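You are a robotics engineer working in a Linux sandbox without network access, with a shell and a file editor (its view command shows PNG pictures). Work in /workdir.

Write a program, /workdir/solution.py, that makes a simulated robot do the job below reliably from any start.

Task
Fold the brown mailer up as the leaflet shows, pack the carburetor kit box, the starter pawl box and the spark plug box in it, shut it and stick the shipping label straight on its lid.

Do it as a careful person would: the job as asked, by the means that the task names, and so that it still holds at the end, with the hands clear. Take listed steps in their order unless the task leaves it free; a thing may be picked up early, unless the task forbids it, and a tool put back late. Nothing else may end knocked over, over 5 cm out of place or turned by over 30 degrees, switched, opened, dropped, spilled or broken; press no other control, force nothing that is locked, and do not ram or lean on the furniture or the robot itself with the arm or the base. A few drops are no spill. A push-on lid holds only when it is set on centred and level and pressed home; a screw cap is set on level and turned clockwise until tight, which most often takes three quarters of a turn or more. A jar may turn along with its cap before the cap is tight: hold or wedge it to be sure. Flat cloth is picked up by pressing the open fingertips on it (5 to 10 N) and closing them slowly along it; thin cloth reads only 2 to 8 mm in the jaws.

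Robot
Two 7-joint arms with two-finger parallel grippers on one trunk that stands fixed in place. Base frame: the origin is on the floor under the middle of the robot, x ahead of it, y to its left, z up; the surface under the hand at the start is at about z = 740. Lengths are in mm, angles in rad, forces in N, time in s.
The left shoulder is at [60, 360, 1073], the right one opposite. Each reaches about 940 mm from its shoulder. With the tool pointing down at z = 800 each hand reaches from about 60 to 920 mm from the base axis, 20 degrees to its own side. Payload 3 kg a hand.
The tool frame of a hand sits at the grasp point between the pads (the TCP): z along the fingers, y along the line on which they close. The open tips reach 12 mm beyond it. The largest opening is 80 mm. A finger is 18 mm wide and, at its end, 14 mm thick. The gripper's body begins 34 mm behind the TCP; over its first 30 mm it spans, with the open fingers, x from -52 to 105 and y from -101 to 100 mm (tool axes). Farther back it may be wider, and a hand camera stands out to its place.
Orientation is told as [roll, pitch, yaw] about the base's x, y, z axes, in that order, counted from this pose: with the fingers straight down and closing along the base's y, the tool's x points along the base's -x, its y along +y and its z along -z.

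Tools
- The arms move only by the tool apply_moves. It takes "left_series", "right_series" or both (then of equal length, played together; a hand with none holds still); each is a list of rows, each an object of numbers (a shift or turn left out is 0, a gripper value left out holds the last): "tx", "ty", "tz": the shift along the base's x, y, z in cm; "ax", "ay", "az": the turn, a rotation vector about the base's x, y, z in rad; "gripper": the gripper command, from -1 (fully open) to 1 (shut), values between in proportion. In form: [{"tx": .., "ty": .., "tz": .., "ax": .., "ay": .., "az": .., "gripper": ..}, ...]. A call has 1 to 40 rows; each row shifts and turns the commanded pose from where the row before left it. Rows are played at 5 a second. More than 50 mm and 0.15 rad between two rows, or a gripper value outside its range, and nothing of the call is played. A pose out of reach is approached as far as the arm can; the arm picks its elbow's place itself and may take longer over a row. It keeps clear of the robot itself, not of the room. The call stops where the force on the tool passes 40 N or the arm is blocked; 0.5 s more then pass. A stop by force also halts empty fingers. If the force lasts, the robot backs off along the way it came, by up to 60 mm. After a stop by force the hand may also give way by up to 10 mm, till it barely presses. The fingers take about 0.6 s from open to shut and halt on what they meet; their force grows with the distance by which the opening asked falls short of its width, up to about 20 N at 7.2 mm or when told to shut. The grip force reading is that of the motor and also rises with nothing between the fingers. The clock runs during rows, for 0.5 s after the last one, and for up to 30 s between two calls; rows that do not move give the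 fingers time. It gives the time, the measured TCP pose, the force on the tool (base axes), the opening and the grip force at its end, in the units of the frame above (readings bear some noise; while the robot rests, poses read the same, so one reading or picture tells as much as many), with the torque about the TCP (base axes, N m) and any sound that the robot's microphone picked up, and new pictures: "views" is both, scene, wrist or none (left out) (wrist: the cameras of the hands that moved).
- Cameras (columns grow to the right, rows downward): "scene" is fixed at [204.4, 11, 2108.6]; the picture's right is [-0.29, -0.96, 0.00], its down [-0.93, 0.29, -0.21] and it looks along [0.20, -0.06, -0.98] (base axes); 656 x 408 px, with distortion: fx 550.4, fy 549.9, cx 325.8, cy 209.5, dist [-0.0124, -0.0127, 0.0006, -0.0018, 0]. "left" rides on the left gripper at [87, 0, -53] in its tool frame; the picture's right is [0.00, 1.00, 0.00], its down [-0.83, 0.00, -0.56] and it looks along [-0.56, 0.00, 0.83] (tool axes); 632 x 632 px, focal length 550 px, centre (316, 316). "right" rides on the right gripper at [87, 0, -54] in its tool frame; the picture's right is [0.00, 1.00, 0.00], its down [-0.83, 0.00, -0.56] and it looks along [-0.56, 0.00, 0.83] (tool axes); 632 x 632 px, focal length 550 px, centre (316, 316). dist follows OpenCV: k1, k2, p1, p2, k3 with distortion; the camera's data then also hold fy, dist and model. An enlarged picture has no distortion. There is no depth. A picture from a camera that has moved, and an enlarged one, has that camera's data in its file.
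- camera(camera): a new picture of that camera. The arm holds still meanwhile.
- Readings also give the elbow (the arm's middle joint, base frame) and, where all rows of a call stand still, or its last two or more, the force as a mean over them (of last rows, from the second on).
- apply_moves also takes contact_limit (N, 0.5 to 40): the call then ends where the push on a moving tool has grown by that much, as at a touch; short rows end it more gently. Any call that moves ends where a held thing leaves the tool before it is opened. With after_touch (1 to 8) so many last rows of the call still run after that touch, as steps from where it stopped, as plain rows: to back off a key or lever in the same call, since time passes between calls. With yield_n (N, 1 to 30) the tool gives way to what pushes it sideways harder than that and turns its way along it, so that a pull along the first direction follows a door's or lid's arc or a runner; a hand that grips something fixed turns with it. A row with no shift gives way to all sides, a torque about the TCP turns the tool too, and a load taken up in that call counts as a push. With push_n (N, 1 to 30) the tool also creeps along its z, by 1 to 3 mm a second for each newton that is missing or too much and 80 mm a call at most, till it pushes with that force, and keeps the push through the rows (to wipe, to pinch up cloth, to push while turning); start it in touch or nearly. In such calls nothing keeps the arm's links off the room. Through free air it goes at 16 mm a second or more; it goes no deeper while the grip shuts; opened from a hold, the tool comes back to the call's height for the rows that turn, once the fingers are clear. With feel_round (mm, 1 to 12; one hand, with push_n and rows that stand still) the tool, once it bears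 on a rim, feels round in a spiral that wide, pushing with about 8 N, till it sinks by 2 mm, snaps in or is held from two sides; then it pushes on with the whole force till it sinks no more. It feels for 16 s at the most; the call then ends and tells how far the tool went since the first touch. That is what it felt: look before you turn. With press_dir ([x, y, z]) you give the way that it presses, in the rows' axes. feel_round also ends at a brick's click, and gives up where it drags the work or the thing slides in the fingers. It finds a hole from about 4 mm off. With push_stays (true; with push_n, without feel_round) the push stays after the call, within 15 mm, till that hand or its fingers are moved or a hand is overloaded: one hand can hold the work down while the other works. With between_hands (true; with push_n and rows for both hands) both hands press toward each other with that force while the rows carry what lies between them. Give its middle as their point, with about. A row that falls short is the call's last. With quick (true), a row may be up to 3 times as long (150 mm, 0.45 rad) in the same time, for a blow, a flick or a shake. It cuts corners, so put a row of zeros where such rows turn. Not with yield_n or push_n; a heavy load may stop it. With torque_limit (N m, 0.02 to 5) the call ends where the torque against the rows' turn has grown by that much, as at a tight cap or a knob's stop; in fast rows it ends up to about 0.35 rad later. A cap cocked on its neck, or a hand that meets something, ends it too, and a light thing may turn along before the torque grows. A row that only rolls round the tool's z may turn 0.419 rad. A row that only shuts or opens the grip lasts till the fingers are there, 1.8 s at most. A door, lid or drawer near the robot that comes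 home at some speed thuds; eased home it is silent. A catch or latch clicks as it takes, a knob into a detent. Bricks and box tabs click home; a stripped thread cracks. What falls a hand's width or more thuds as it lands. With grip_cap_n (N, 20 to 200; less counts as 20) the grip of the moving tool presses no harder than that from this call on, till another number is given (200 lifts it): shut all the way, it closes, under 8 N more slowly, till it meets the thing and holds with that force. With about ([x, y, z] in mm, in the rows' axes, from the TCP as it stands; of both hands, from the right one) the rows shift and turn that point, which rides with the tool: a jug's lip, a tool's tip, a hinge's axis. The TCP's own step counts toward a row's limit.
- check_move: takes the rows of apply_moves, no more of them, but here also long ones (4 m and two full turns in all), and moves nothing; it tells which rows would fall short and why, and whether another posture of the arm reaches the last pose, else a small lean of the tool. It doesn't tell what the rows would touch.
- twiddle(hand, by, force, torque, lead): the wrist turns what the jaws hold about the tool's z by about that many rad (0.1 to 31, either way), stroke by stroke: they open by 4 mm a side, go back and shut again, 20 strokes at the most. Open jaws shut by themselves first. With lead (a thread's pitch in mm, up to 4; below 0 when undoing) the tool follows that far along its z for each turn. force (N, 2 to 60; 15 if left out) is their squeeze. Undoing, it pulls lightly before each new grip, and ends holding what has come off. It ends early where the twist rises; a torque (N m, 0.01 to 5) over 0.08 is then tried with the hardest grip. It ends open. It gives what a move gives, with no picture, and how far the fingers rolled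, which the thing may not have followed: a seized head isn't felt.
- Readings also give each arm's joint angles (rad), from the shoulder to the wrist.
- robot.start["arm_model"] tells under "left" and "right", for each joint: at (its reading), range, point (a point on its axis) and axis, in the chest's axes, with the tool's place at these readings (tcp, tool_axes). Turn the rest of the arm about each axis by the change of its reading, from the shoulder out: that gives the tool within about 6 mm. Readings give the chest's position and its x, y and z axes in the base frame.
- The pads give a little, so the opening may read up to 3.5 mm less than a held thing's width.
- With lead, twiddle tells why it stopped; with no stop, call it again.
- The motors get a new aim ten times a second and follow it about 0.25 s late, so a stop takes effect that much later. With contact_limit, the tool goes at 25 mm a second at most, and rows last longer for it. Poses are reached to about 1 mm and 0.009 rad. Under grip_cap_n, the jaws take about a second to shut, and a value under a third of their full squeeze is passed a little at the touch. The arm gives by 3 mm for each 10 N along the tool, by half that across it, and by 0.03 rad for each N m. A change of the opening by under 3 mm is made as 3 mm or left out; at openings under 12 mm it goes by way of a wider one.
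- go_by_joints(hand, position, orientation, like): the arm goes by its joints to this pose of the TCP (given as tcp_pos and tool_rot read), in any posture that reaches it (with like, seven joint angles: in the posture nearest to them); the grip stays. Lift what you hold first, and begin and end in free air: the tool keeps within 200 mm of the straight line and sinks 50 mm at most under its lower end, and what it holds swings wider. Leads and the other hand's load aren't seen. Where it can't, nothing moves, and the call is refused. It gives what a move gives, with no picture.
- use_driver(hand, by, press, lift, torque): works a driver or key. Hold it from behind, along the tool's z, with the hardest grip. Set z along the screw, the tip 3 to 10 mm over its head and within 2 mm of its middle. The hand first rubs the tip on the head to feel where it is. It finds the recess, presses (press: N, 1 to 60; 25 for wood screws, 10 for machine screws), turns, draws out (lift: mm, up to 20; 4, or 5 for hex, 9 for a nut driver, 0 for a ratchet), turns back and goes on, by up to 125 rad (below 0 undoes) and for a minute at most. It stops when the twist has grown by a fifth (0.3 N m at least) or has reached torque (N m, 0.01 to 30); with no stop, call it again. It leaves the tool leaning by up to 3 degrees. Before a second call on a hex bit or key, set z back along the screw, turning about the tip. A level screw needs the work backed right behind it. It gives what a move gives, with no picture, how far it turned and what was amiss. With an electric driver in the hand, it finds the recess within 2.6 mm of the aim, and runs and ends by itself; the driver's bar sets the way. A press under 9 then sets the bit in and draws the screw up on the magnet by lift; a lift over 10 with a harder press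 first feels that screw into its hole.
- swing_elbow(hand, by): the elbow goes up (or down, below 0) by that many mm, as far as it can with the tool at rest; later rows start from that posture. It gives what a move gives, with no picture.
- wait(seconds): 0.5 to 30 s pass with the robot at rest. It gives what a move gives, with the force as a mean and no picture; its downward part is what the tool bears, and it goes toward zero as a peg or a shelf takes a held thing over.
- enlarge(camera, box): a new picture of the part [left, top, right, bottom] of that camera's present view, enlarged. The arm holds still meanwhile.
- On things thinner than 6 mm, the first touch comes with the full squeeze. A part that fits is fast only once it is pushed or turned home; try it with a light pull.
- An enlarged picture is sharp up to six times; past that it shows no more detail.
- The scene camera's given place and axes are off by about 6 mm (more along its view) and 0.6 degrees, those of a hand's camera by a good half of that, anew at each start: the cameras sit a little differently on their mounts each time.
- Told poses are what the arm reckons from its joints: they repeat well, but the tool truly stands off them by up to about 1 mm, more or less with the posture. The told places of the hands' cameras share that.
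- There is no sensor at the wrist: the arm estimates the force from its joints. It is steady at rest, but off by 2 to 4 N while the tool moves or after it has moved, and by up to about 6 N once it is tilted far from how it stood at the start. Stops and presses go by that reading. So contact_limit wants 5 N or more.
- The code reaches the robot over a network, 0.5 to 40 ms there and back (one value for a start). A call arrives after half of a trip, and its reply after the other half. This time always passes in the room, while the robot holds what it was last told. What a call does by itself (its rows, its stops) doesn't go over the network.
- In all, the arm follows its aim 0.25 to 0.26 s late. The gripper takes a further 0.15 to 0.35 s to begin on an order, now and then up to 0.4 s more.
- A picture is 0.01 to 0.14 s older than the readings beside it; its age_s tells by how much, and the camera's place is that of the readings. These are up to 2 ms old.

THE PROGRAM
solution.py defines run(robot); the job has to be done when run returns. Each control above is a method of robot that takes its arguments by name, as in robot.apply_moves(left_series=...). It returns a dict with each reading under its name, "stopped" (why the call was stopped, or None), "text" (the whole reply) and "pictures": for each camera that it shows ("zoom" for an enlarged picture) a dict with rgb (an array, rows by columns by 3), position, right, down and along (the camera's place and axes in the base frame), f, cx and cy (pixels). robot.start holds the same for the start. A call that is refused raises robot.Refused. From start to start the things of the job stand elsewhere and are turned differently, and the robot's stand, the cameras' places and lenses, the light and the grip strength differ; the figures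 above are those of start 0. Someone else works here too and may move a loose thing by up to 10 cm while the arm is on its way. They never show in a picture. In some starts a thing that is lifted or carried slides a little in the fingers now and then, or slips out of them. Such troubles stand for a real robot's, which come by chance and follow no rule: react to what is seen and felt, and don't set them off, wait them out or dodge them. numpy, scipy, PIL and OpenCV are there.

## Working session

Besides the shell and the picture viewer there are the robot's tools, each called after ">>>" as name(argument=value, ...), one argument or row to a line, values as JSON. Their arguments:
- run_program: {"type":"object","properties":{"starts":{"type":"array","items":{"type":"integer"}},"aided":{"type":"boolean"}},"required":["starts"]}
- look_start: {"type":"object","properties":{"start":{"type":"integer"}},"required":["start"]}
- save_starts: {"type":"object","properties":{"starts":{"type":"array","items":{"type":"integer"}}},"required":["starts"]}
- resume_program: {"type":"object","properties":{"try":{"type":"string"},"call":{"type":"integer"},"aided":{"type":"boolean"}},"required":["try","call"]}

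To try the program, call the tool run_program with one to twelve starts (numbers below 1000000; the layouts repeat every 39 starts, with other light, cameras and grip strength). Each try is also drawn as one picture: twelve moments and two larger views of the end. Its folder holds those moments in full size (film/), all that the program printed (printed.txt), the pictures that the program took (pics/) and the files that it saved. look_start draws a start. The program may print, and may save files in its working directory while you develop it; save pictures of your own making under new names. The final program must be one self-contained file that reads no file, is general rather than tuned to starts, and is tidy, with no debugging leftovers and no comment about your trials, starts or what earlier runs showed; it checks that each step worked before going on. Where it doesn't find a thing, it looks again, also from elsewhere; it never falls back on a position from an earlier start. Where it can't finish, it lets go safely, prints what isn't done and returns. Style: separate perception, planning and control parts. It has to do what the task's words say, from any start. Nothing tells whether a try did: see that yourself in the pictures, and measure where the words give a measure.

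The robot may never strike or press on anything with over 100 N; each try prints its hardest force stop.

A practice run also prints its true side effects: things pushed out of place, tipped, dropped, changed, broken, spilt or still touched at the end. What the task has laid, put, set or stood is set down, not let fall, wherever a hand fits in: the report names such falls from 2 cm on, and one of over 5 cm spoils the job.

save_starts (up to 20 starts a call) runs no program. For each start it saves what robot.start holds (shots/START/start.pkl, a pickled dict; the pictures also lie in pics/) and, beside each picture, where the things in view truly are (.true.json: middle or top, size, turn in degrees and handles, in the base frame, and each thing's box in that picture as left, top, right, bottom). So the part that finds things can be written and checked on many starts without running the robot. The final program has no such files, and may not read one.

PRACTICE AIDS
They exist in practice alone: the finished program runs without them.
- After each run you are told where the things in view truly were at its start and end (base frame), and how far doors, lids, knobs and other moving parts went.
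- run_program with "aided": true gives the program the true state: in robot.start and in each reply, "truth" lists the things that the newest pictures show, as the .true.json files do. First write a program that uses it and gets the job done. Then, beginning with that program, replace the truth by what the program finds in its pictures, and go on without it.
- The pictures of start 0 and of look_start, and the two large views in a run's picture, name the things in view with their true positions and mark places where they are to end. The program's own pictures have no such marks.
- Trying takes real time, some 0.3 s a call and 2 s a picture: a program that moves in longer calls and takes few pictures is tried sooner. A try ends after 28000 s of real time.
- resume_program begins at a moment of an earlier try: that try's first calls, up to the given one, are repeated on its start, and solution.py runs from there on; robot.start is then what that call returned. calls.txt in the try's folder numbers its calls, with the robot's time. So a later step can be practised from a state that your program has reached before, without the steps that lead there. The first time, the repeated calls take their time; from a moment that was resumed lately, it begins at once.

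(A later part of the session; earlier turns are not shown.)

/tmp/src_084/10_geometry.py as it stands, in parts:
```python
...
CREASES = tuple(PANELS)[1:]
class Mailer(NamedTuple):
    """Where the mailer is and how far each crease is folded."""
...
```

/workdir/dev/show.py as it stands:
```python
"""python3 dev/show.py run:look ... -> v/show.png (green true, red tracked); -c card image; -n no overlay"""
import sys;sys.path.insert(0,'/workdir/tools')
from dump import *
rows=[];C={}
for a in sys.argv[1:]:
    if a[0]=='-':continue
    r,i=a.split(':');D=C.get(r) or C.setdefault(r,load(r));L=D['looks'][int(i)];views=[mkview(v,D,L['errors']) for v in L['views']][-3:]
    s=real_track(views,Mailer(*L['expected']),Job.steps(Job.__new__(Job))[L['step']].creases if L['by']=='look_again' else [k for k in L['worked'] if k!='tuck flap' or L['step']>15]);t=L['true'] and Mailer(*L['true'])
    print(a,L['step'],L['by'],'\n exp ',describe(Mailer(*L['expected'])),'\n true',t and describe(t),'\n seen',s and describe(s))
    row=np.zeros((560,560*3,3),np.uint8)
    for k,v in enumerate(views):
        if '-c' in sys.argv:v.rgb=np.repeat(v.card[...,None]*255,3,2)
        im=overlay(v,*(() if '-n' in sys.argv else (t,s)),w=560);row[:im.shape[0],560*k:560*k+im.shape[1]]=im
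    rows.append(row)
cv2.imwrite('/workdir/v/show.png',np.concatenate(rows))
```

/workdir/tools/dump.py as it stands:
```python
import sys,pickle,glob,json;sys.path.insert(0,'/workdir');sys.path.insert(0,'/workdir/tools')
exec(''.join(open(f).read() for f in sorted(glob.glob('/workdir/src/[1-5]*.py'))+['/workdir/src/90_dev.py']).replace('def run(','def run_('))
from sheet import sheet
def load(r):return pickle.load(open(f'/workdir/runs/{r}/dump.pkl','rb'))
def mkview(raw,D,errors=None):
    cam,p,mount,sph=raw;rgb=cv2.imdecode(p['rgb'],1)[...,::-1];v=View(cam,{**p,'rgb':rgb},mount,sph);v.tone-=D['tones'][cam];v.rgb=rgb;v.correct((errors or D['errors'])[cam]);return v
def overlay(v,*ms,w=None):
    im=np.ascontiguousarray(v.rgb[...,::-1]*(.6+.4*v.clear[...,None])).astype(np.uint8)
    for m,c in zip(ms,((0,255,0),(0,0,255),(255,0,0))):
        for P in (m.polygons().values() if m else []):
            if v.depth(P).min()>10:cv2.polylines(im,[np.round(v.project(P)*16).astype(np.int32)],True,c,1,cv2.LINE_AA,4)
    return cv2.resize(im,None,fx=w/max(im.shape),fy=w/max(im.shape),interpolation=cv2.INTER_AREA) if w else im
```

```bash
cd /workdir; cat dev/trk.py; cat mk.sh; cat src/90_dev.py; sed -n 490,520p src/30_planning.py
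```

```text
"""python3 dev/trk.py run[,run] [look|confirm] [steps] [-v]: real tracker against truth"""
import sys;sys.path.insert(0,'/workdir/tools')
from dump import *
import multiprocessing as mp,time
cv2.setNumThreads(1)
A=[a for a in sys.argv[1:] if a[0]!='-']
runs=sorted(r.split('/')[-1] for a in A[0].split(',') for r in glob.glob(f'/workdir/runs/{a}*'))
kind=A[1] if len(A)>1 else 'all';steps=set(map(int,A[2].split(','))) if len(A)>2 else None
def one(r):
    D=load(r);out=[]
    for i,L in enumerate(D['looks']):
        if not L['true'] or kind not in('all',L['by']) or steps and L['step'] not in steps:continue
        views=[mkview(v,D,L['errors']) for v in L['views']];true=Mailer(*L['true']);exp=Mailer(*L['expected']);t=time.time()
        s=real_track(views,exp,Job.steps(Job.__new__(Job))[L['step']].creases if L['by']=='look_again' else [k for k in L['worked'] if k!='tuck flap' or L['step']>15]);t=time.time()-t
        if s is None:out.append((L['step'],L['by'],r,i,None,{},t));continue
        out.append((L['step'],L['by'],r,i,vec(*s[:3])-true[:3],{short(k):(round(s.folds[k]-true.folds[k]),round(true.folds[k])) for k in CREASES if k in L['listed']},t))
    return out
if __name__=='__main__':
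    R=sorted((x for o in mp.Pool(2).map(one,runs,1) for x in o),key=lambda x:x[:4])
    for key,G in itertools.groupby(R,lambda x:x[:2]):
        G=list(G);E=np.array([g[4] for g in G if g[4] is not None]).reshape(-1,3);K={}
        for g in G:
            for k,(d,t) in g[5].items():K.setdefault(k,[]).append(d)
        print(*key,len(G),'lost',len(G)-len(E),'mean',E.mean(0) if len(E) else '','max',abs(E).max(0) if len(E) else '',' '.join(f'{k}:{min(v)}..{max(v)}' for k,v in K.items() if max(map(abs,v))>2),f'{max(g[6] for g in G):.1f}s')
        for g in G:
            bad={k:v for k,v in g[5].items() if abs(v[0])>(6 if k in('back','lid','front') else 14)}
            if '-v' in sys.argv or g[4] is None or abs(g[4]).max()>2.5 or bad:print('     ',g[2],g[3],g[4],bad)
#!/bin/bash
# mk.sh "TRUTH=2;UNTIL=99;ATTEMPTS=1" [run:step ...]   |   mk.sh final
cd /workdir
if [ "$1" = final ]; then cat src/[1-5]*.py > solution.py; else
cat src/[1-5]*.py src/90_dev.py > solution.py; echo "TRUTH=1;UNTIL=99;$1" >> solution.py; shift
python3 - "$@" >> solution.py <<'P'
import sys,pickle,zlib,base64,glob
S=[]
for a in sys.argv[1:]:
    r,i,*k=a.split(':');st=[s for s in pickle.load(open(f'runs/{r}/states.pkl','rb')) if s['step']==int(i)][int(k[0]) if k else 0];S.append(st);print(r,'call',st['n'],st['clock'],file=sys.stderr)
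print(f"STATES=pickle.loads(zlib.decompress(base64.b64decode({base64.b64encode(zlib.compress(pickle.dumps(S)))!r})))")
P
fi
python3 -m py_compile solution.py && echo ok


# ---- development shim
import pickle, base64, zlib, traceback, sys, time
np.set_printoptions(precision=1, suppress=True, linewidth=220)
def short(n): return n.replace('left ','L').replace('right ','R').replace(' wall','').replace('wall ','').replace('front ear','fe').replace('back ear','be').replace('lid wing','wg').replace(' flap','')
class Tap:
    def __init__(s, robot, n=0, T=None):
        s.r = robot; s.n = n; s.Refused = robot.Refused; s.start = dict(robot.start); s.T = T or {}; s.trace = []; s.log = open('log.txt', 'w'); s.note('start', robot.start)
    def say(s, *a): print(f'#{s.n} {s.clock:.0f}s', *a, file=s.log, flush=True)
    def note(s, name, r, kw={}):
        s.clock = r.get('clock', getattr(s, '__dict__').get('clock', 0)); f = sys._getframe(2); L = []
        while f:
            if isinstance(f.f_locals.get('self'), Workplace): L.append(f'{f.f_code.co_name}:{f.f_lineno}')
            f = f.f_back
        now = {t['name'].replace('brown mailer ', ''): {**t, 'n': s.n} for t in r.get('truth') or []}; s.T.update(now)
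        notes = [l[:120] for l in r.get('text', '').split('\n') if l.startswith('heard') or 'out of reach' in l] + ([f"STOP {r['stopped'][:150]}"] if r.get('stopped') else [])
        s.trace.append(dict(n=s.n, call=name, at=L, truth=now, notes=notes, hands=[h for h in HANDS if h + '_series' in kw or kw.get('hand') == h], **{k: v for k, v in r.items() if k.startswith(('left', 'right', 'clock'))}))
        if notes: s.say(L[:1], *notes)
        return r
    def __getattr__(s, name):
        def f(**kw):
            s.n += 1
            try: return s.note(name, getattr(s.r, name)(**kw), kw)
            except s.Refused as e: s.say('REFUSED', name, kw.get('hand'), np.array(kw.get('position', 0)), str(e)[:160]); raise
        return f
def true_mailer(T, old=None):
    m = T['brown mailer']; folds = dict(old.folds) if old else dict.fromkeys(CREASES, 0.)
    folds.update({k: T[k]['now'] for k in CREASES if k in T})
    M = Mailer(*m['centre'][:2], m['yaw'], folds); new = [k for k in CREASES if k in T and T[k].get('n') == m.get('n')]
    def res(v):
        pl = Mailer(*v, folds).placements(); r = [v[0] - M.x, v[1] - M.y, v[2] - M.yaw]
        for k in new:
            R, t = pl[k]; a = np.array(T[k]['axis']); d = R[:, :2] @ PANELS[k].pivot + t - T[k]['pivot']; w = R[:, :2] @ PANELS[k].axis
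            if PANELS[k].parent == 'base' or max(abs(f) for f in folds.values()) < 2:
                r += list(np.cross(a, w)[2:] * 100)
                mid = np.array(PANELS[k].pivot, float)
                if k.startswith(('left','right')): mid[1] = {'ont ear': -94, 'ack ear': 94, 'id wing': 184}.get(k[-7:], 0)
                r += [np.cross(R[:, :2] @ mid + t - T[k]['pivot'], w)[2]]
        return r
    return Mailer(*least_squares(res, M[:3]).x, folds)

def describe(m): return f'{m.x:.1f} {m.y:.1f} {m.yaw:.1f} ' + ' '.join(f'{short(k)}={v:.0f}' for k, v in m.folds.items() if abs(v) > 1.5)
class DevEyes(Eyes):
    def _view(s, camera, picture):
        v = super()._view(camera, picture)
        v.raw = (camera, {**picture, 'rgb': cv2.imencode('.jpg', picture['rgb'][..., ::-1], [1, 97, cv2.IMWRITE_JPEG_SAMPLING_FACTOR, cv2.IMWRITE_JPEG_SAMPLING_FACTOR_444])[1]}, v.mount, robot_spheres(s.arms))
        s.shots.append((s.arms.robot.n, v.raw)); return v
real_track = track_mailer; real_print = find_print
def run(robot):
    global track_mailer
    now = robot.start if 'left_tcp_pos' in robot.start else robot.wait(seconds=0.5)
    state = min(STATES, key=lambda st: np.linalg.norm(vec(*st['tcp']) - now['left_tcp_pos']) + np.linalg.norm(vec(*st['tcp2']) - now['right_tcp_pos']) + abs(st['clock'] - now['clock']) / 10 * (st['clock'] > 0)) if now['clock'] > 1 else None
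    tap = Tap(robot, *((state['n'] + (now is not robot.start), state['T']) if state else ()))
    if state: tap.start.update({**now, **state['start']})
    job = Job(tap); job.eyes = eyes = DevEyes(job.arms); eyes.shots = []; looks = []; states = []
    if state:
        job.mailer = Mailer(*state['mailer']); job.edge = state['edge']; job.end = job.arms.kinematics['left'].wall = state.get('end', 750); job.label = Frame(*state['label'], height=FEEDER_TOP); job.places = state['places'] and WorkPlaces(*state['places'])
        job.boxes = {k: Box(*b) for k, b in state['boxes'].items()}; eyes.errors, eyes.tones = state['errors'], state['tones']
        job.arms.aim = {h: Pose(*p) for h, p in state['aim'].items()}; eyes.take('scene')
    def track(views, expected, worked, *more):
        T = {k: t for k, t in tap.T.items() if t['n'] >= tap.n - len(views) + 1}
        true = true_mailer({'brown mailer': tap.T['brown mailer'], **T}, expected) if T else None
        seen = None if TRUTH == 2 else real_track(views, expected, worked, *more)
        looks.append(dict(n=tap.n, step=step, by=sys._getframe(1).f_code.co_name, views=[v.raw for v in views], expected=tuple(expected), worked=worked, true=true and tuple(true), listed=list(T), errors=dict(eyes.errors), tones=dict(eyes.tones)))
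        if sys._getframe(1).f_code.co_name != 'confirm' or TRUTH < 2: tap.say('true' if true else 'seen', describe(true or seen) if true or seen else None, *(['| miss', vec(*seen[:3]) - true[:3], {short(k): round(seen.folds[k] - true.folds[k]) for k in CREASES if k in T and abs(seen.folds[k] - true.folds[k]) > 3}] if seen and true else ['| LOST'] if TRUTH < 2 and not seen else []))
        return true if TRUTH and true else seen
    track_mailer = track
    global find_print
    def fp(*a, **k):
        r = real_print(*a, **k); t = tap.T.get('shipping label'); tap.say('print', sys._getframe(1).f_code.co_name, r, 'true', t and (vec(*t['centre']) - a[2]) @ a[3], t and round(wrap(t['yaw'] - bearing(*a[3][:2, 0])), 1)); return r
    find_print = fp
    def wrapped(i, name, f):
        def g():
            nonlocal step
            step = i; tap.say(f'--- {i} {name}', *([job.edge, job.end] if i == 1 else [])); m = job
            if i: states.append(dict(step=i, n=tap.n, clock=tap.clock, tcp=m.arms.readings['left_tcp_pos'], tcp2=m.arms.readings['right_tcp_pos'], T=dict(tap.T), start={k: tap.start[k] for k in ('arm_model', 'chest position')}, mailer=tuple(m.mailer), edge=m.edge, end=m.end, label=(m.label.origin, m.label.yaw), places=m.places and tuple(m.places), boxes={k: tuple(b) for k, b in m.boxes.items()}, errors=eyes.errors, tones=eyes.tones, aim={h: tuple(p) for h, p in m.arms.aim.items()}))
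            try: f()
            except Failed as e: tap.say('FAILED', e); raise
        return g
    step = 0; steps = [st._replace(action=wrapped(i, st.name, st.action)) for i, st in enumerate(job.steps())][state['step'] if state else 0:UNTIL]
    try: print('undone', [st.name for st in carry_out(job, steps)][:1], f'{tap.clock:.0f}s')
    except Exception: print(traceback.format_exc()[-600:])
    pickle.dump(dict(trace=tap.trace, looks=looks, shots=eyes.shots, errors=eyes.errors, tones=eyes.tones, edge=job.edge), open('dump.pkl', 'wb')); pickle.dump(states, open('states.pkl', 'wb'))
    return frame.aimed(lid.crease + radius * way + 45 * X, -way * cos(outward) - X * sin(outward),
                       (0, -way[2], way[1]), width)


def on_wing(frame, lid, angle, back=0):
    """A finger on the outside of a lid wing."""
    def ways(angle):
        return cos(angle) * X + sin(angle) * lid.inward, sin(angle) * X - cos(angle) * lid.inward

    (along, outside), (hand_along, hand_outside) = ways(angle), ways(np.clip(angle, 0, 90))
    lean = np.interp(angle, (0, 90, 150), (18, 28, 52))
    fingers = -cos(lean) * lid.up - sin(lean) * hand_along
    touch = (lid.hinge + WING_CREASE * X + 72 * lid.up + np.interp(angle, (90, 130), (41, 46)) * along
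             + CARD / 2 * outside)
    return frame.aimed(touch - back * fingers, fingers, -hand_outside, 30,
                       (np.interp(angle, (85, 100), (0, -9)), -15, TIP))


def rim_holder(frame, height):
    return frame.pose(96, -25, height, 90, (43, 0), 40, (-9, 0, TIP))


def peg(frame, lid, flap, loose=0, back=0):
    """One fingertip on the tuck flap and one on the lid, which keeps the flap folded."""
    def pose(rake):
        spread = 180 - flap - rake
        way = vec(0, cos(lid.slope + flap), sin(lid.slope + flap))
        fingers = vec(0, cos(lid.slope + 180 - rake), sin(lid.slope + 180 - rake))
        width = 34 * sin(spread) + max(0, 34 * cos(spread)) * np.tan(np.radians(rake)) + 3.4 + loose
        touch = lid.crease + 34 * way + CARD / 2 * vec(0, way[2], -way[1]) + 15 * X
        touch -= (back + max(0, -FINGER * np.tan(np.radians(90 - spread)))) * fingers
```

```bash
cd /workdir; cat > /tmp/truef.py <<'E'
import sys;sys.path.insert(0,'/workdir/tools')
from dump import *
runs=sorted(r.split('/')[-1] for a in ('077','078','083','085') for r in glob.glob(f'/workdir/runs/{a}*'))
K={}
for r in runs:
    try: D=load(r)
    except Exception as e: print(r,e);continue
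    for L in D['looks']:
        if L['true'] and L['step']>=11:
            t=Mailer(*L['true'])
            for k in L['listed']:
                if k in CREASES: K.setdefault((k, L['step'] if k in('lid','tuck flap') or 'wing' in k else 0,L['by'] if k in('lid','tuck flap') or 'wing' in k else ''),[]).append(t.folds[k])
for k,v in sorted(K.items()): print(k,len(v),np.percentile(v,[0,5,50,95,100]).round(0))
E
python3 /tmp/truef.py; grep -n "class Lid" -A28 src/30_planning.py; grep -n "class Mailer" -A45 src/10_geometry.py
```

```text
('back wall', 0, '') 476 [89. 89. 90. 91. 91.]
('front wall', 0, '') 379 [89. 89. 89. 90. 91.]
('left back ear', 0, '') 227 [90. 90. 90. 90. 90.]
('left front ear', 0, '') 272 [90. 90. 90. 90. 90.]
('left inner wall', 0, '') 453 [ 90.  92.  99. 100. 100.]
('left lid wing', 11, 'confirm') 48 [0. 0. 0. 0. 0.]
('left lid wing', 11, 'look') 48 [0. 0. 0. 0. 0.]
('left lid wing', 11, 'look_again') 2 [0. 0. 0. 0. 0.]
('left lid wing', 12, 'look') 2 [0. 0. 0. 0. 0.]
('left lid wing', 12, 'look_again') 2 [0. 0. 0. 0. 0.]
('left lid wing', 13, 'confirm') 2 [0. 0. 0. 0. 0.]
('left lid wing', 13, 'look') 31 [0. 0. 0. 0. 0.]
('left lid wing', 13, 'look_again') 2 [0. 0. 0. 0. 0.]
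('left lid wing', 14, 'confirm') 35 [ 0.  0.  0. 26. 86.]
('left lid wing', 14, 'look') 33 [ 0. 85. 87. 88. 89.]
('left lid wing', 14, 'look_again') 3 [ 0.  9. 86. 86. 86.]
('left lid wing', 15, 'confirm') 31 [85. 86. 87. 88. 89.]
('left lid wing', 15, 'look') 31 [85. 86. 86. 88. 89.]
('left lid wing', 16, 'confirm') 60 [85. 85. 86. 88. 89.]
('left lid wing', 16, 'look') 30 [85. 85. 86. 87. 89.]
('left lid wing', 17, 'confirm') 9 [85. 86. 87. 88. 88.]
('left lid wing', 17, 'look') 30 [89. 89. 89. 89. 89.]
('left lid wing', 17, 'look_again') 7 [87. 87. 87. 88. 88.]
('left lid wing', 18, 'confirm') 28 [89. 89. 89. 89. 89.]
('left lid wing', 18, 'look') 49 [89. 89. 89. 89. 89.]
('left lid wing', 18, 'look_again') 4 [89. 89. 89. 89. 89.]
('left lid wing', 19, 'look') 13 [89. 89. 89. 89. 89.]
('left lid wing', 19, 'look_again') 6 [89. 89. 89. 89. 89.]
('left outer wall', 0, '') 368 [90. 90. 90. 90. 90.]
('left wall top', 0, '') 546 [79. 79. 81. 87. 89.]
('lid', 11, 'confirm') 48 [-28. -27. -26. -23. -22.]
('lid', 11, 'look') 41 [-27. -27. -26. -23. -22.]
('lid', 12, 'confirm') 30 [-27. -27. -25. -22. -22.]
('lid', 12, 'look') 30 [-27. -27. -25. -22. -22.]
('lid', 12, 'look_again') 2 [-26. -26. -26. -26. -26.]
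('lid', 13, 'confirm') 31 [-27. -27. -25. -22. -22.]
('lid', 13, 'look') 31 [-27. -27. -25. -22. -22.]
('lid', 14, 'confirm') 35 [-27. -27. -25. -23. -22.]
('lid', 14, 'look') 16 [-29. -28. -26. -23. -23.]
('lid', 14, 'look_again') 1 [-26. -26. -26. -26. -26.]
('lid', 15, 'confirm') 31 [-29. -28. -26. -24. -23.]
('lid', 15, 'look') 10 [-29. -29. -28. -26. -26.]
('lid', 16, 'confirm') 60 [-30. -30. -27. -24. -23.]
('lid', 16, 'look') 30 [-29. -29. -27. -25. -24.]
('lid', 17, 'confirm') 9 [-27. -26.  29.  40.  41.]
('lid', 17, 'look') 9 [90. 90. 90. 91. 91.]
('lid', 17, 'look_again') 4 [33. 34. 38. 41. 41.]
('lid', 18, 'confirm') 28 [90. 90. 90. 91. 91.]
('lid', 18, 'look') 49 [90. 90. 91. 92. 92.]
('lid', 18, 'look_again') 4 [91. 91. 91. 91. 91.]
('lid', 19, 'look') 13 [91. 91. 91. 92. 92.]
('lid', 19, 'look_again') 6 [91. 91. 91. 92. 92.]
('right back ear', 0, '') 165 [90. 90. 90. 90. 90.]
('right front ear', 0, '') 239 [90. 90. 90. 90. 90.]
('right inner wall', 0, '') 487 [89. 89. 92. 96. 98.]
('right lid wing', 11, 'confirm') 4 [1. 1. 1. 1. 1.]
('right lid wing', 11, 'look') 23 [-0.  1.  1.  1.  1.]
('right lid wing', 11, 'look_again') 2 [1. 1. 1. 1. 1.]
('right lid wing', 12, 'confirm') 30 [-0.  1.  1.  1.  1.]
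('right lid wing', 12, 'look') 30 [-0.  1.  1.  1.  1.]
('right lid wing', 12, 'look_again') 3 [1. 1. 1. 1. 1.]
('right lid wing', 13, 'confirm') 31 [-0.  1.  1.  1.  1.]
('right lid wing', 13, 'look') 31 [-0.  1.  1.  1.  1.]
('right lid wing', 13, 'look_again') 2 [1. 1. 1. 1. 1.]
('right lid wing', 14, 'confirm') 34 [-0.  1.  1.  1.  1.]
('right lid wing', 14, 'look') 33 [-0.  1.  1.  1.  1.]
('right lid wing', 14, 'look_again') 3 [1. 1. 1. 1. 1.]
('right lid wing', 15, 'confirm') 30 [-0.  1.  1.  1.  1.]
('right lid wing', 15, 'look') 31 [ 1. 86. 87. 88. 88.]
('right lid wing', 16, 'confirm') 60 [86. 86. 87. 88. 88.]
('right lid wing', 16, 'look') 30 [86. 86. 87. 88. 88.]
('right lid wing', 17, 'confirm') 9 [87. 87. 87. 88. 88.]
('right lid wing', 17, 'look') 30 [89. 89. 89. 89. 89.]
('right lid wing', 17, 'look_again') 7 [87. 87. 87. 88. 88.]
('right lid wing', 18, 'confirm') 28 [89. 89. 89. 89. 89.]
('right lid wing', 18, 'look') 49 [89. 89. 89. 89. 89.]
('right lid wing', 18, 'look_again') 4 [89. 89. 89. 89. 89.]
('right lid wing', 19, 'look') 13 [89. 89. 89. 89. 89.]
('right lid wing', 19, 'look_again') 6 [89. 89. 89. 89. 89.]
('right outer wall', 0, '') 453 [90. 90. 90. 90. 90.]
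('right wall top', 0, '') 563 [82. 84. 87. 90. 90.]
('tuck flap', 11, 'confirm') 24 [-1. -1. -1. -1. -1.]
('tuck flap', 11, 'look') 41 [-1. -1. -1. -1. -1.]
('tuck flap', 12, 'confirm') 30 [-1. -1. -1. -1. -1.]
('tuck flap', 12, 'look') 30 [-1. -1. -1. -1. -1.]
('tuck flap', 12, 'look_again') 3 [-1. -1. -1. -1. -1.]
('tuck flap', 13, 'confirm') 25 [-1. -1. -1. -1. -1.]
('tuck flap', 13, 'look') 31 [-1. -1. -1. -1. -1.]
('tuck flap', 13, 'look_again') 1 [-1. -1. -1. -1. -1.]
('tuck flap', 14, 'confirm') 34 [-1. -1. -1. -1. -1.]
('tuck flap', 14, 'look') 15 [-1. -1. -1. -0.  0.]
('tuck flap', 15, 'confirm') 30 [-2. -1. -1. -0.  0.]
('tuck flap', 15, 'look') 12 [-1. -1. -0.  0.  0.]
('tuck flap', 16, 'confirm') 33 [-2. -1. -0.  0.  0.]
('tuck flap', 16, 'look') 30 [61. 62. 62. 63. 63.]
('tuck flap', 17, 'confirm') 9 [62. 63. 70. 76. 76.]
('tuck flap', 17, 'look') 2 [89. 89. 89. 89. 89.]
('tuck flap', 17, 'look_again') 6 [69. 69. 71. 76. 76.]
('tuck flap', 18, 'confirm') 26 [88. 89. 89. 90. 90.]
('tuck flap', 18, 'look') 48 [88. 88. 89. 90. 90.]
('tuck flap', 18, 'look_again') 4 [89. 89. 89. 89. 89.]
('tuck flap', 19, 'look') 13 [88. 88. 88. 88. 88.]
('tuck flap', 19, 'look_again') 5 [88. 88. 88. 88. 88.]
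470:class Lid:
471-    """The lid's hinge, its way up from there, its inward normal and its flap's crease."""
472-
473-    def __init__(self, wall, slope):
474-        self.wall, self.slope = wall, slope
475-        self.hinge = vec(0, WALL_CREASE + WALL * cos(wall), CARD / 2 + WALL * sin(wall))
476-        self.up, self.inward = vec(0, cos(slope), sin(slope)), vec(0, -sin(slope), cos(slope))
477-        self.crease = self.hinge + LID * self.up
478-
479-    @classmethod
480-    def of(cls, mailer):
481-        return cls(mailer.folds["back wall"], mailer.folds["back wall"] + mailer.folds["lid"])
482-
483-    def at(self, slope):
484-        return Lid(self.wall, slope)
485-
486-
487-def flap_pinch(frame, outward, lid, flap, radius, width):
488-    """The fingers round the tuck flap, `radius` from its crease, with the hand slanted `outward`."""
489-    way = vec(0, cos(lid.slope + flap), sin(lid.slope + flap))
490-    return frame.aimed(lid.crease + radius * way + 45 * X, -way * cos(outward) - X * sin(outward),
491-                       (0, -way[2], way[1]), width)
492-
493-
494-def on_wing(frame, lid, angle, back=0):
495-    """A finger on the outside of a lid wing."""
496-    def ways(angle):
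497-        return cos(angle) * X + sin(angle) * lid.inward, sin(angle) * X - cos(angle) * lid.inward
498-
210:class Mailer(NamedTuple):
211-    """Where the mailer is and how far each crease is folded."""
212-
213-    x: float
214-    y: float
215-    yaw: float
216-    folds: dict
217-
218-    @classmethod
219-    def flat(cls, x, y, yaw):
220-        return cls(x, y, yaw, dict.fromkeys(CREASES, 0.0))
221-
222-    @property
223-    def frame(self):
224-        return Frame((self.x, self.y), self.yaw)
225-
226-    def folded(self, folds):
227-        return self._replace(folds={**self.folds, **folds})
228-
229-    def placements(self):
230-        """For each panel, the turn and shift that take it from the flat blank to the base frame."""
231-        placed = {"base": (rotation(Z, self.yaw), vec(self.x, self.y, TABLE + CARD / 2))}
232-        for name in CREASES:
233-            panel = PANELS[name]
234-            turn, shift = placed[panel.parent]
235-            folded = turn @ rotation((*panel.axis, 0), self.folds[name])
236-            placed[name] = (folded, shift + (turn - folded)[:, :2] @ panel.pivot)
237-        return placed
238-
239-    def polygons(self):
240-        return {name: PANELS[name].outline @ turn[:, :2].T + shift
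241-                for name, (turn, shift) in self.placements().items()}
242-
243-    @property
244-    def corners(self):
245-        return np.concatenate(list(self.polygons().values()))
246-
247-    @property
248-    def outline(self):
249-        return cv2.convexHull(self.corners[:, :2].astype(np.float32))[:, 0]
250-
251-
252-BOX_SIZES = {"carburetor kit box": (75, 50, 17),
253-             "starter pawl box": (60, 42, 17),
254-             "spark plug box": (88, 24, 22)}
255-
```

```bash
cd /workdir; time python3 dev/trk.py 083,085 all 11,12,13,14,15,16,17 2>&1 | cut -c1-220
```

```text
11 confirm 22 lost 0 mean [ 0.2  1.4 -0.1] max [1.2 2.5 0.7] lid:-9..-1 Rtop:-3..6 Lfe:-4..4 Lbe:-4..-1 Louter:-2..3 Ltop:-3..7 Linner:-9..1 0.3s
      085_start181 27 [0.6 0.9 0.3] {'lid': (-9, -22)}
11 look 22 lost 0 mean [ 0.5  1.1 -0. ] max [1.8 2.5 0.5] lid:-9..-1 Lfe:-4..4 Lbe:-4..-1 Louter:-2..3 Ltop:-3..7 Linner:-9..1 Rtop:-2..6 Rinner:-5..2 0.3s
      085_start181 28 [0.6 1.  0.2] {'lid': (-9, -22)}
11 look_again 1 lost 0 mean [ 0.8  1.  -0.2] max [0.8 1.  0.2] Rinner:3..3 Lbe:-3..-3 Ltop:4..4 Linner:-4..-4 0.2s
12 confirm 14 lost 0 mean [ 0.3  0.5 -0.1] max [1.5 1.3 0.5] front:-1..3 lid:-10..-1 Rfe:-5..2 Rtop:-4..6 Rinner:-5..3 Ltop:-3..7 Linner:-9..1 0.3s
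      085_start181 29 [ 0.7  0.  -0. ] {'lid': (-10, -22)}
12 look 14 lost 0 mean [ 0.4  0.6 -0.1] max [1.5 1.2 0.6] back:0..3 lid:-10..-1 Rfe:-5..2 Rtop:-4..6 Rinner:-5..3 Ltop:-3..7 Linner:-7..-7 0.2s
      085_start181 30 [0.7 0.1 0. ] {'lid': (-10, -22)}
13 confirm 14 lost 0 mean [ 0.4  0.8 -0.1] max [1.8 2.2 0.5] back:0..3 lid:-10..-1 Rtop:-3..7 Rinner:-5..3 Ltop:-4..7 Linner:-9..1 0.3s
      085_start181 31 [0.8 0.5 0.1] {'lid': (-10, -22)}
13 look 14 lost 0 mean [ 0.5  1.2 -0.1] max [1.8 2.1 0.5] back:0..3 lid:-10..-1 Rtop:-4..7 Rinner:-5..3 Ltop:-3..7 Linner:-9..1 0.3s
      085_start181 32 [0.9 0.7 0. ] {'lid': (-10, -22)}
14 confirm 18 lost 0 mean [ 0.7  0.7 -0. ] max [2.1 2.1 0.5] back:0..4 lid:-11..-1 Rtop:-4..7 Lfe:-4..3 Lbe:-4..-1 Ltop:-2..7 Linner:-9..4 Lwg:-18..0 Rfe:-3..-3 0.3s
      085_start156 38 [-0.7  0.1  0.1] {'Lwg': (-18, 86)}
      085_start181 33 [ 0.   1.6 -0.2] {'lid': (-11, -22)}
14 look 16 lost 0 mean [ 0.7  0.7 -0.1] max [2.  1.9 0.6] Rtop:-4..6 Rinner:-5..6 Lfe:-4..3 Lbe:-4..-1 Ltop:-4..7 Linner:-9..2 Lwg:-25..16 Rfe:-5..0 lid:-4..-1 3.8s
      083_start121 35 [0.7 1.2 0.1] {'Lwg': (-25, 86)}
      083_start131 37 [ 2.   1.  -0.3] {'Lwg': (16, 87)}
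14 look_again 3 lost 0 mean [0.6 0.  0.1] max [1.4 0.5 0.3] Rfe:-5..0 Rtop:1..6 Rinner:0..3 Lfe:-4..-4 Lbe:-4..-2 Ltop:-4..5 Linner:-7..2 Lwg:-9..4 lid:-6..-6 3.9s
15 confirm 13 lost 0 mean [ 0.9  0.5 -0.1] max [2.2 1.1 0.6] back:0..5 lid:-8..-1 Rtop:-4..6 Rinner:-4..6 Lbe:-4..-1 Ltop:-4..7 Lwg:1..5 0.3s
      083_start120 31 [ 1.1 -0.   0.3] {'lid': (-7, -25)}
      083_start121 36 [0.9 0.9 0.2] {'lid': (-8, -25)}
15 look 13 lost 0 mean [ 0.6  0.8 -0.1] max [1.7 2.  0.6] Rtop:-3..6 Rinner:-5..6 Rwg:-5..2 Lfe:-4..3 Lbe:-4..-1 Louter:1..3 Ltop:-4..7 Linner:-9..2 Lwg:0..4 Rfe:-5..0 2.3s
16 confirm 26 lost 0 mean [ 0.5  0.3 -0. ] max [1.4 2.  0.4] front:1..4 back:-10..6 lid:-10..13 Rfe:-5..2 Rtop:-3..7 Rinner:-5..6 Rwg:-5..2 Lwg:0..4 Linner:-8..2 Ltop:-4..7 0.3s
      083_start120 33 [ 0.2 -0.3  0.3] {'lid': (-10, -26)}
      083_start120 34 [-0.2  0.1  0.1] {'lid': (-10, -26)}
      083_start121 38 [ 0.8  1.5 -0.3] {'lid': (-9, -26)}
      083_start121 39 [ 0.6  1.  -0.2] {'lid': (-9, -26)}
      083_start132 34 [0.8 0.2 0.3] {'lid': (-7, -25)}
      083_start148 37 [0.3 2.  0.1] {'lid': (-9, -30)}
      083_start148 38 [-0.4  0.5  0.4] {'lid': (-8, -30)}
      085_start181 41 [0.7 0.3 0.2] {'back': (-9, 90), 'lid': (13, -24)}
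      085_start181 42 [ 1.3 -0.3  0.1] {'back': (-10, 90), 'lid': (13, -24)}
16 look 13 lost 0 mean [ 1.  -0.4 -0.1] max [2.  2.6 0.7] front:1..3 back:-8..5 lid:-9..14 tuck:-6..7 Rbe:-3..2 Rtop:-3..6 Rinner:-5..6 Rwg:-5..2 Ltop:-4..7 Lwg:0..5 3.8s
      083_start120 35 [1.4 0.6 0.2] {'lid': (-8, -25)}
      083_start148 39 [ 1.6 -0.4 -0.7] {'lid': (-9, -29)}
      085_start181 43 [-0.3 -2.6  0.7] {'back': (-8, 89), 'lid': (14, -25)}
17 confirm 2 lost 0 mean [ 0.6  0.1 -0.1] max [1.2 0.9 0.2] back:-7..2 lid:-3..13 tuck:-6..3 Lwg:1..4 Ltop:4..4 0.2s
      085_start181 44 [-0.1 -0.6 -0.2] {'back': (-7, 89), 'lid': (13, -25)}
17 look 13 lost 0 mean [ 0.8  0.7 -0. ] max [1.8 1.6 0.4] Rfe:-5..2 Rbe:-3..2 Rtop:-3..6 Rinner:-5..6 Rwg:-6..1 Lfe:-4..3 Lbe:-4..-1 Ltop:-5..7 Linner:-9..2 Lwg:-3..2 lid:-4..-2 3.8s
17 look_again 1 lost 0 mean [ 0.8  1.  -0. ] max [0.8 1.  0. ] Ltop:6..6 Linner:-8..-8 Lwg:4..4 4.3s
real	1m8.065s
user	2m11.338s
sys	0m0.566s
```

```bash
cd /workdir; python3 dev/show.py 085_start181:27 083_start120:33 085_start181:41; cat src/28_eyes.py; grep -n "lid" runs/085_start181/log.txt | cut -c1-260 | head -40
```

```text
085_start181:27 11 confirm 
 exp  461.7 -11.2 -90.0 front=90 back=89 lid=-29 Rfe=87 Rbe=89 Router=90 Rtop=87 Rinner=92 Lfe=90 Lbe=88 Louter=91 Ltop=86 Linner=91 
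 true 460.7 -12.0 -90.0 front=89 back=89 lid=-22 Rfe=87 Rbe=89 Router=90 Rtop=88 Rinner=92 Lfe=90 Lbe=90 Louter=90 Ltop=81 Linner=99 
 seen 461.3 -11.1 -89.7 front=91 back=89 lid=-32 Rfe=87 Rbe=89 Router=90 Rtop=87 Rinner=92 Lfe=90 Lbe=88 Louter=90 Ltop=86 Linner=92
083_start120:33 16 confirm 
 exp  469.6 -13.1 -91.4 front=92 back=96 lid=-36 Rfe=91 Rbe=90 Router=91 Rtop=86 Rinner=91 Rwg=86 Lfe=89 Lbe=86 Louter=91 Ltop=86 Linner=92 Lwg=88 
 true 469.3 -13.0 -91.7 front=89 back=90 lid=-26 Rfe=90 Rbe=90 Router=90 Rtop=88 Rinner=91 Rwg=86 Lfe=89 Lbe=86 Louter=91 Ltop=86 Linner=92 Lwg=86 
 seen 469.5 -13.4 -91.4 front=92 back=96 lid=-36 Rfe=91 Rbe=90 Router=91 Rtop=86 Rinner=91 Rwg=87 Lfe=89 Lbe=86 Louter=91 Ltop=86 Linner=92 Lwg=88
085_start181:41 16 confirm 
 exp  465.1 -9.0 -90.9 front=91 back=80 lid=-11 Rfe=87 Rbe=89 Router=90 Rtop=87 Rinner=93 Rwg=89 Lfe=90 Lbe=88 Louter=91 Ltop=85 Linner=92 Lwg=88 
 true 464.3 -9.0 -91.1 front=89 back=90 lid=-24 Rfe=90 Rbe=90 Router=90 Rtop=87 Rinner=92 Rwg=87 Lfe=90 Lbe=88 Louter=91 Ltop=85 Linner=92 Lwg=86 
 seen 465.0 -8.7 -90.9 front=91 back=81 lid=-12 Rfe=87 Rbe=89 Router=90 Rtop=87 Rinner=93 Rwg=89 Lfe=90 Lbe=88 Louter=91 Ltop=85 Linner=92 Lwg=88


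class Eyes:
    """Takes pictures, and knows each camera's colour cast and mounting error."""

    def __init__(self, arms):
        self.arms = arms
        self.errors = {camera: np.zeros(6) for camera in CAMERA_SPREAD}
        self.tones = {}
        self.overview = None

    def _view(self, camera, picture):
        mount = np.eye(3) if camera == "scene" else self.arms.pose(camera).axes
        view = View(camera, picture, mount, robot_spheres(self.arms))
        if camera not in self.tones:
            self.tones[camera] = table_tone(view).astype(np.float32)
        view.tone -= self.tones[camera]
        view.correct(self.errors[camera])
        return view

    def take(self, camera):
        view = self._view(camera, self.arms.call("camera", camera=camera)["pictures"][camera])
        if camera == "scene":
            self.overview = view
        return view

    def close_up(self, points, margin=50):
        """The part of the scene camera's view around some points, enlarged."""
        pixels = self.overview.project(np.concatenate([points + margin * way for way in (X, -X, Y, -Y)]))
        size = np.array(self.overview.clear.shape[::-1])
        low = np.clip(pixels.min(0), 0, size - 40)
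        box = [int(edge) for edge in (*low, *np.clip(pixels.max(0), low + 40, size))]
        return self._view("scene", self.arms.call("enlarge", camera="scene", box=box)["pictures"]["zoom"])

    def around(self, mailer):
        return [self.close_up(mailer.corners), self.take("left"), self.take("right")]

    def calibrate(self, views, blank):
        """Fit the cameras' errors to views of the flat blank; returns the blank, or None."""
        errors = dict(self.errors)
        fit = fit_outline(views, blank, {}, errors, (25, 12, 6, 3, 3))
        if fit.share < 0.6:
            return None
        self.errors = errors
        return fit.mailer
2:#33 45s --- 1 slide the blank to the table's edge 403.0 652.0
12:#113 168s --- 3 raise the lid
17:#154 263s true 457.0 -10.0 -90.7 front=84 back=75 lid=-22 Lfe=-6 | miss [ 1.3 -0.4  0.2] {'Lfe': 6}
19:#161 269s true 457.0 -10.0 -90.7 front=84 back=76 lid=-23 Lfe=-6 | miss [ 1.  -0.   0.1] {'Lfe': 6}
20:#177 300s true 457.0 -9.5 -90.7 front=84 back=68 lid=-23 Rbe=86 Lfe=-6 | miss [ 0.3 -0.8 -0. ] {'Lfe': 6}
22:#184 310s true 456.7 -9.3 -90.6 front=83 back=68 lid=-23 Rfe=-6 Rbe=86 Lfe=-6 | miss [ 0.8 -0.8 -0.1] {'Rfe': 6, 'Lfe': 6}
23:#197 338s true 458.3 -8.5 -90.0 front=84 back=68 lid=-23 Rfe=89 Rbe=88 Lfe=-6 | miss [ 0.8 -0.8  0.3] {'Rfe': -3, 'Lfe': 6}
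25:#204 346s true 458.0 -8.0 -90.0 front=84 back=69 lid=-23 Rfe=89 Rbe=86 | miss [ 1.2 -1.2  0.2] {'Rfe': -3}
26:#220 377s true 458.0 -8.0 -89.6 front=84 back=68 lid=-23 Rfe=89 Rbe=86 Lbe=88 | miss [ 0.6 -1.2 -0. ] {'Rfe': -3}
28:#227 386s true 457.7 -8.3 -89.5 front=84 back=65 lid=-23 Rfe=89 Rbe=86 Lfe=-6 Lbe=88 | miss [ 1.1 -0.1 -0.3] {'Lfe': 6}
29:#240 414s true 459.3 -9.0 -90.5 front=84 back=65 lid=-23 Rfe=89 Rbe=86 Lfe=89 Lbe=88 | miss [ 0.7 -0.7  0.1] {}
31:#247 421s true 459.3 -9.3 -90.5 front=84 back=65 lid=-24 Rfe=89 Rbe=86 Lfe=89 Lbe=88 | miss [ 0.9 -0.2  0.1] {}
32:#252 427s true 460.3 -10.0 -91.1 front=85 back=65 lid=-24 Rfe=89 Rbe=86 Lfe=89 Lbe=88 | miss [ 0.8 -0.6 -0.1] {}
33:#266 452s true 462.0 -11.0 -90.5 front=86 back=91 lid=-24 Rfe=89 Rbe=89 Lfe=90 Lbe=88 Louter=40 | miss [ 1.3 -0.2  0.2] {'Louter': -10}
36:#280 484s true 462.0 -11.0 -90.0 front=85 back=85 lid=-23 Rfe=87 Rbe=86 Lfe=90 Lbe=90 Louter=90 Ltop=81 Linner=98 | miss [ 1.9 -0.2 -0.2] {'Rbe': 3, 'Ltop': 5, 'Linner': -6}
38:#288 494s true 462.3 -11.5 -90.0 front=88 back=89 lid=-22 Rfe=87 Rbe=89 Lfe=90 Lbe=90 Louter=90 Ltop=81 Linner=98 | miss [ 0.3 -0.9  0.3] {'Ltop': 6, 'Linner': -7}
39:#293 499s true 463.7 -10.5 -89.4 front=88 back=88 lid=-24 Rfe=89 Rbe=89 Lfe=90 Lbe=90 Louter=90 Ltop=81 Linner=98 | miss [ 1.4  0.1 -0.1] {'back': 3, 'Ltop': 6, 'Linner': -7}
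42:#311 536s true 461.0 -11.7 -90.0 front=87 back=85 lid=-24 Rfe=87 Rbe=90 Router=90 Rtop=88 Rinner=92 Lfe=90 Lbe=90 Louter=90 Ltop=81 Linner=99 | miss [0.7 0.5 0. ] {'Ltop': 5, 'Linner': -7}
44:#328 557s true 460.7 -12.0 -90.0 front=89 back=89 lid=-22 Rfe=87 Rbe=89 Router=90 Rtop=88 Rinner=92 Lfe=90 Lbe=90 Louter=90 Ltop=81 Linner=99 | miss [0.5 0.9 0.3] {'lid': -9, 'Ltop': 5, 'Linner': -7}
45:#335 566s true 460.7 -12.0 -90.0 front=89 back=89 lid=-22 Rfe=87 Rbe=89 Router=90 Rtop=87 Rinner=92 Lfe=90 Lbe=90 Louter=90 Ltop=81 Linner=99 | miss [0.6 1.  0.1] {'lid': -9, 'Ltop': 5, 'Linner': -7}
47:#367 611s true 460.7 -11.5 -90.0 front=89 back=89 lid=-22 Rfe=90 Rbe=89 Router=90 Rtop=88 Rinner=92 Lfe=90 Lbe=88 Louter=91 Ltop=81 Linner=99 | miss [ 0.7 -0.  -0.1] {'lid': -10, 'Ltop': 5, 'Linner': -7}
48:#374 621s true 460.7 -11.5 -90.0 front=89 back=89 lid=-22 Rfe=90 Rbe=89 Router=90 Rtop=88 Rinner=92 Lfe=90 Lbe=88 Louter=91 Ltop=81 Linner=92 | miss [0.7 0.1 0. ] {'lid': -10, 'Ltop': 5}
50:#391 643s true 460.7 -11.5 -90.0 front=89 back=89 lid=-22 Rfe=87 Rbe=89 Router=90 Rtop=88 Rinner=92 Lfe=90 Lbe=88 Louter=89 Ltop=81 Linner=99 | miss [0.8 0.5 0.1] {'lid': -10, 'Ltop': 4, 'Linner': -7}
51:#398 652s true 460.7 -12.0 -90.0 front=89 back=89 lid=-22 Rfe=87 Rbe=89 Router=90 Rtop=88 Rinner=92 Lfe=90 Lbe=88 Louter=89 Ltop=81 Linner=99 | miss [0.9 0.7 0. ] {'lid': -10, 'Ltop': 5, 'Linner': -7}
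52:#398 652s --- 14 fold the left lid wing in
53:#407 663s true 460.6 -12.0 -90.0 front=91 back=89 lid=-22 Rfe=87 Rbe=89 Router=90 Rtop=88 Rinner=92 Lfe=90 Lbe=90 Louter=90 Ltop=81 Linner=99 | miss [ 0.1  1.7 -0.2] {'lid': -11, 'Ltop': 5, 'Linner': -7}
55:#422 679s true 409.0 -8.0 -91.8 front=91 back=89 lid=-32 Rfe=87 Rbe=90 Router=90 Rtop=87 Rinner=92 Lfe=90 Lbe=90 Louter=90 Ltop=81 Linner=99 | miss [ 0.9 -0.3  0.3] {'Ltop': 5, 'Linner': -7}
56:#422 679s --- 14 fold the left lid wing in
57:#428 686s true 409.3 -8.5 -91.7 front=89 back=90 lid=-23 Rfe=90 Rbe=89 Router=90 Rtop=87 Rinner=93 Lfe=90 Lbe=90 Louter=90 Ltop=81 Linner=99 | miss [ 0.9 -0.6  0.5] {'lid': -4, 'Ltop': 6, 'Linner': -6}
58:#437 701s true 461.0 -9.7 -90.5 front=91 back=92 lid=-27 Rfe=87 Rbe=90 Router=90 Rtop=87 Rinner=92 Lfe=90 Lbe=90 Louter=90 Ltop=81 Linner=99 | miss [ 1.1  0.1 -0.2] {'Ltop': 5, 'Linner': -7}
59:#444 707s true 461.1 -10.0 -90.5 front=90 back=90 lid=-24 Rfe=87 Rbe=89 Router=90 Rtop=88 Rinner=93 Lfe=90 Lbe=90 Louter=90 Ltop=81 Linner=99 | miss [ 0.8  0.7 -0.2] {'Ltop': 5, 'Linner': -7}
60:#463 744s true 463.0 -9.7 -90.6 front=90 back=91 lid=-24 Rfe=90 Rbe=90 Router=90 Rtop=87 Rinner=92 Lfe=90 Lbe=90 Louter=90 Ltop=81 Linner=99 Lwg=86 | miss [ 1.   0.3 -0.1] {'lid': -3, 'Ltop': 5, 'Linner': -7}
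61:#463 744s --- 15 fold the right lid wing in
62:#470 750s true 463.2 -9.5 -90.6 front=91 back=90 lid=-24 Rfe=87 Rbe=89 Router=90 Rtop=87 Rinner=92 Lfe=90 Lbe=90 Louter=91 Ltop=81 Linner=92 Lwg=86 | miss [ 1.5  0.3 -0.2] {'lid': -4, 'Ltop': 4}
63:#489 785s true 464.0 -9.3 -91.1 front=91 back=92 lid=-28 Rfe=90 Rbe=90 Router=90 Rtop=87 Rinner=92 Rwg=87 Lfe=90 Lbe=90 Louter=90 Ltop=81 Linner=99 Lwg=86 | miss [1.1 0.3 0.3] {'Ltop': 4, 'Linner': -6}
65:#496 791s true 464.3 -9.0 -91.1 front=89 back=90 lid=-24 Rfe=90 Rbe=90 Router=90 Rtop=87 Rinner=92 Rwg=87 Lfe=90 Lbe=88 Louter=91 Ltop=85 Linner=92 Lwg=86 | miss [0.7 0.2 0.2] {'back': -9, 'lid': 13}
66:#508 804s true 464.3 -8.5 -91.1 front=89 back=90 lid=-24 Rfe=90 Rbe=90 Router=90 Rtop=87 Rinner=92 Rwg=87 Lfe=90 Lbe=88 Louter=91 Ltop=85 Linner=99 Lwg=86 | miss [ 1.4 -0.3  0.1] {'back': -10, 'lid': 13, 'Linner': -6}
67:#517 821s true 470.7 -5.5 -92.3 front=90 back=89 lid=-25 tuck=63 Rfe=87 Rbe=90 Router=90 Rtop=87 Rinner=92 Rwg=87 Lfe=90 Lbe=88 Louter=91 Ltop=81 Linner=92 Lwg=86 | miss [-0.3 -2.5  0.6] {'back': -8, 'lid': 14, 'tuck': -6, 'Ltop': 4}
68:#517 821s --- 17 shut the lid
69:#521 825s true 470.7 -5.5 -92.3 front=90 back=89 lid=-25 tuck=63 Rfe=87 Rbe=90 Router=90 Rtop=87 Rinner=92 Rwg=87 Lfe=90 Lbe=88 Louter=91 Ltop=81 Linner=92 Lwg=86 | miss [ 0.  -0.6 -0.3] {'back': -7, 'lid': 13, 'tuck': -6, 'Ltop': 4}
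```

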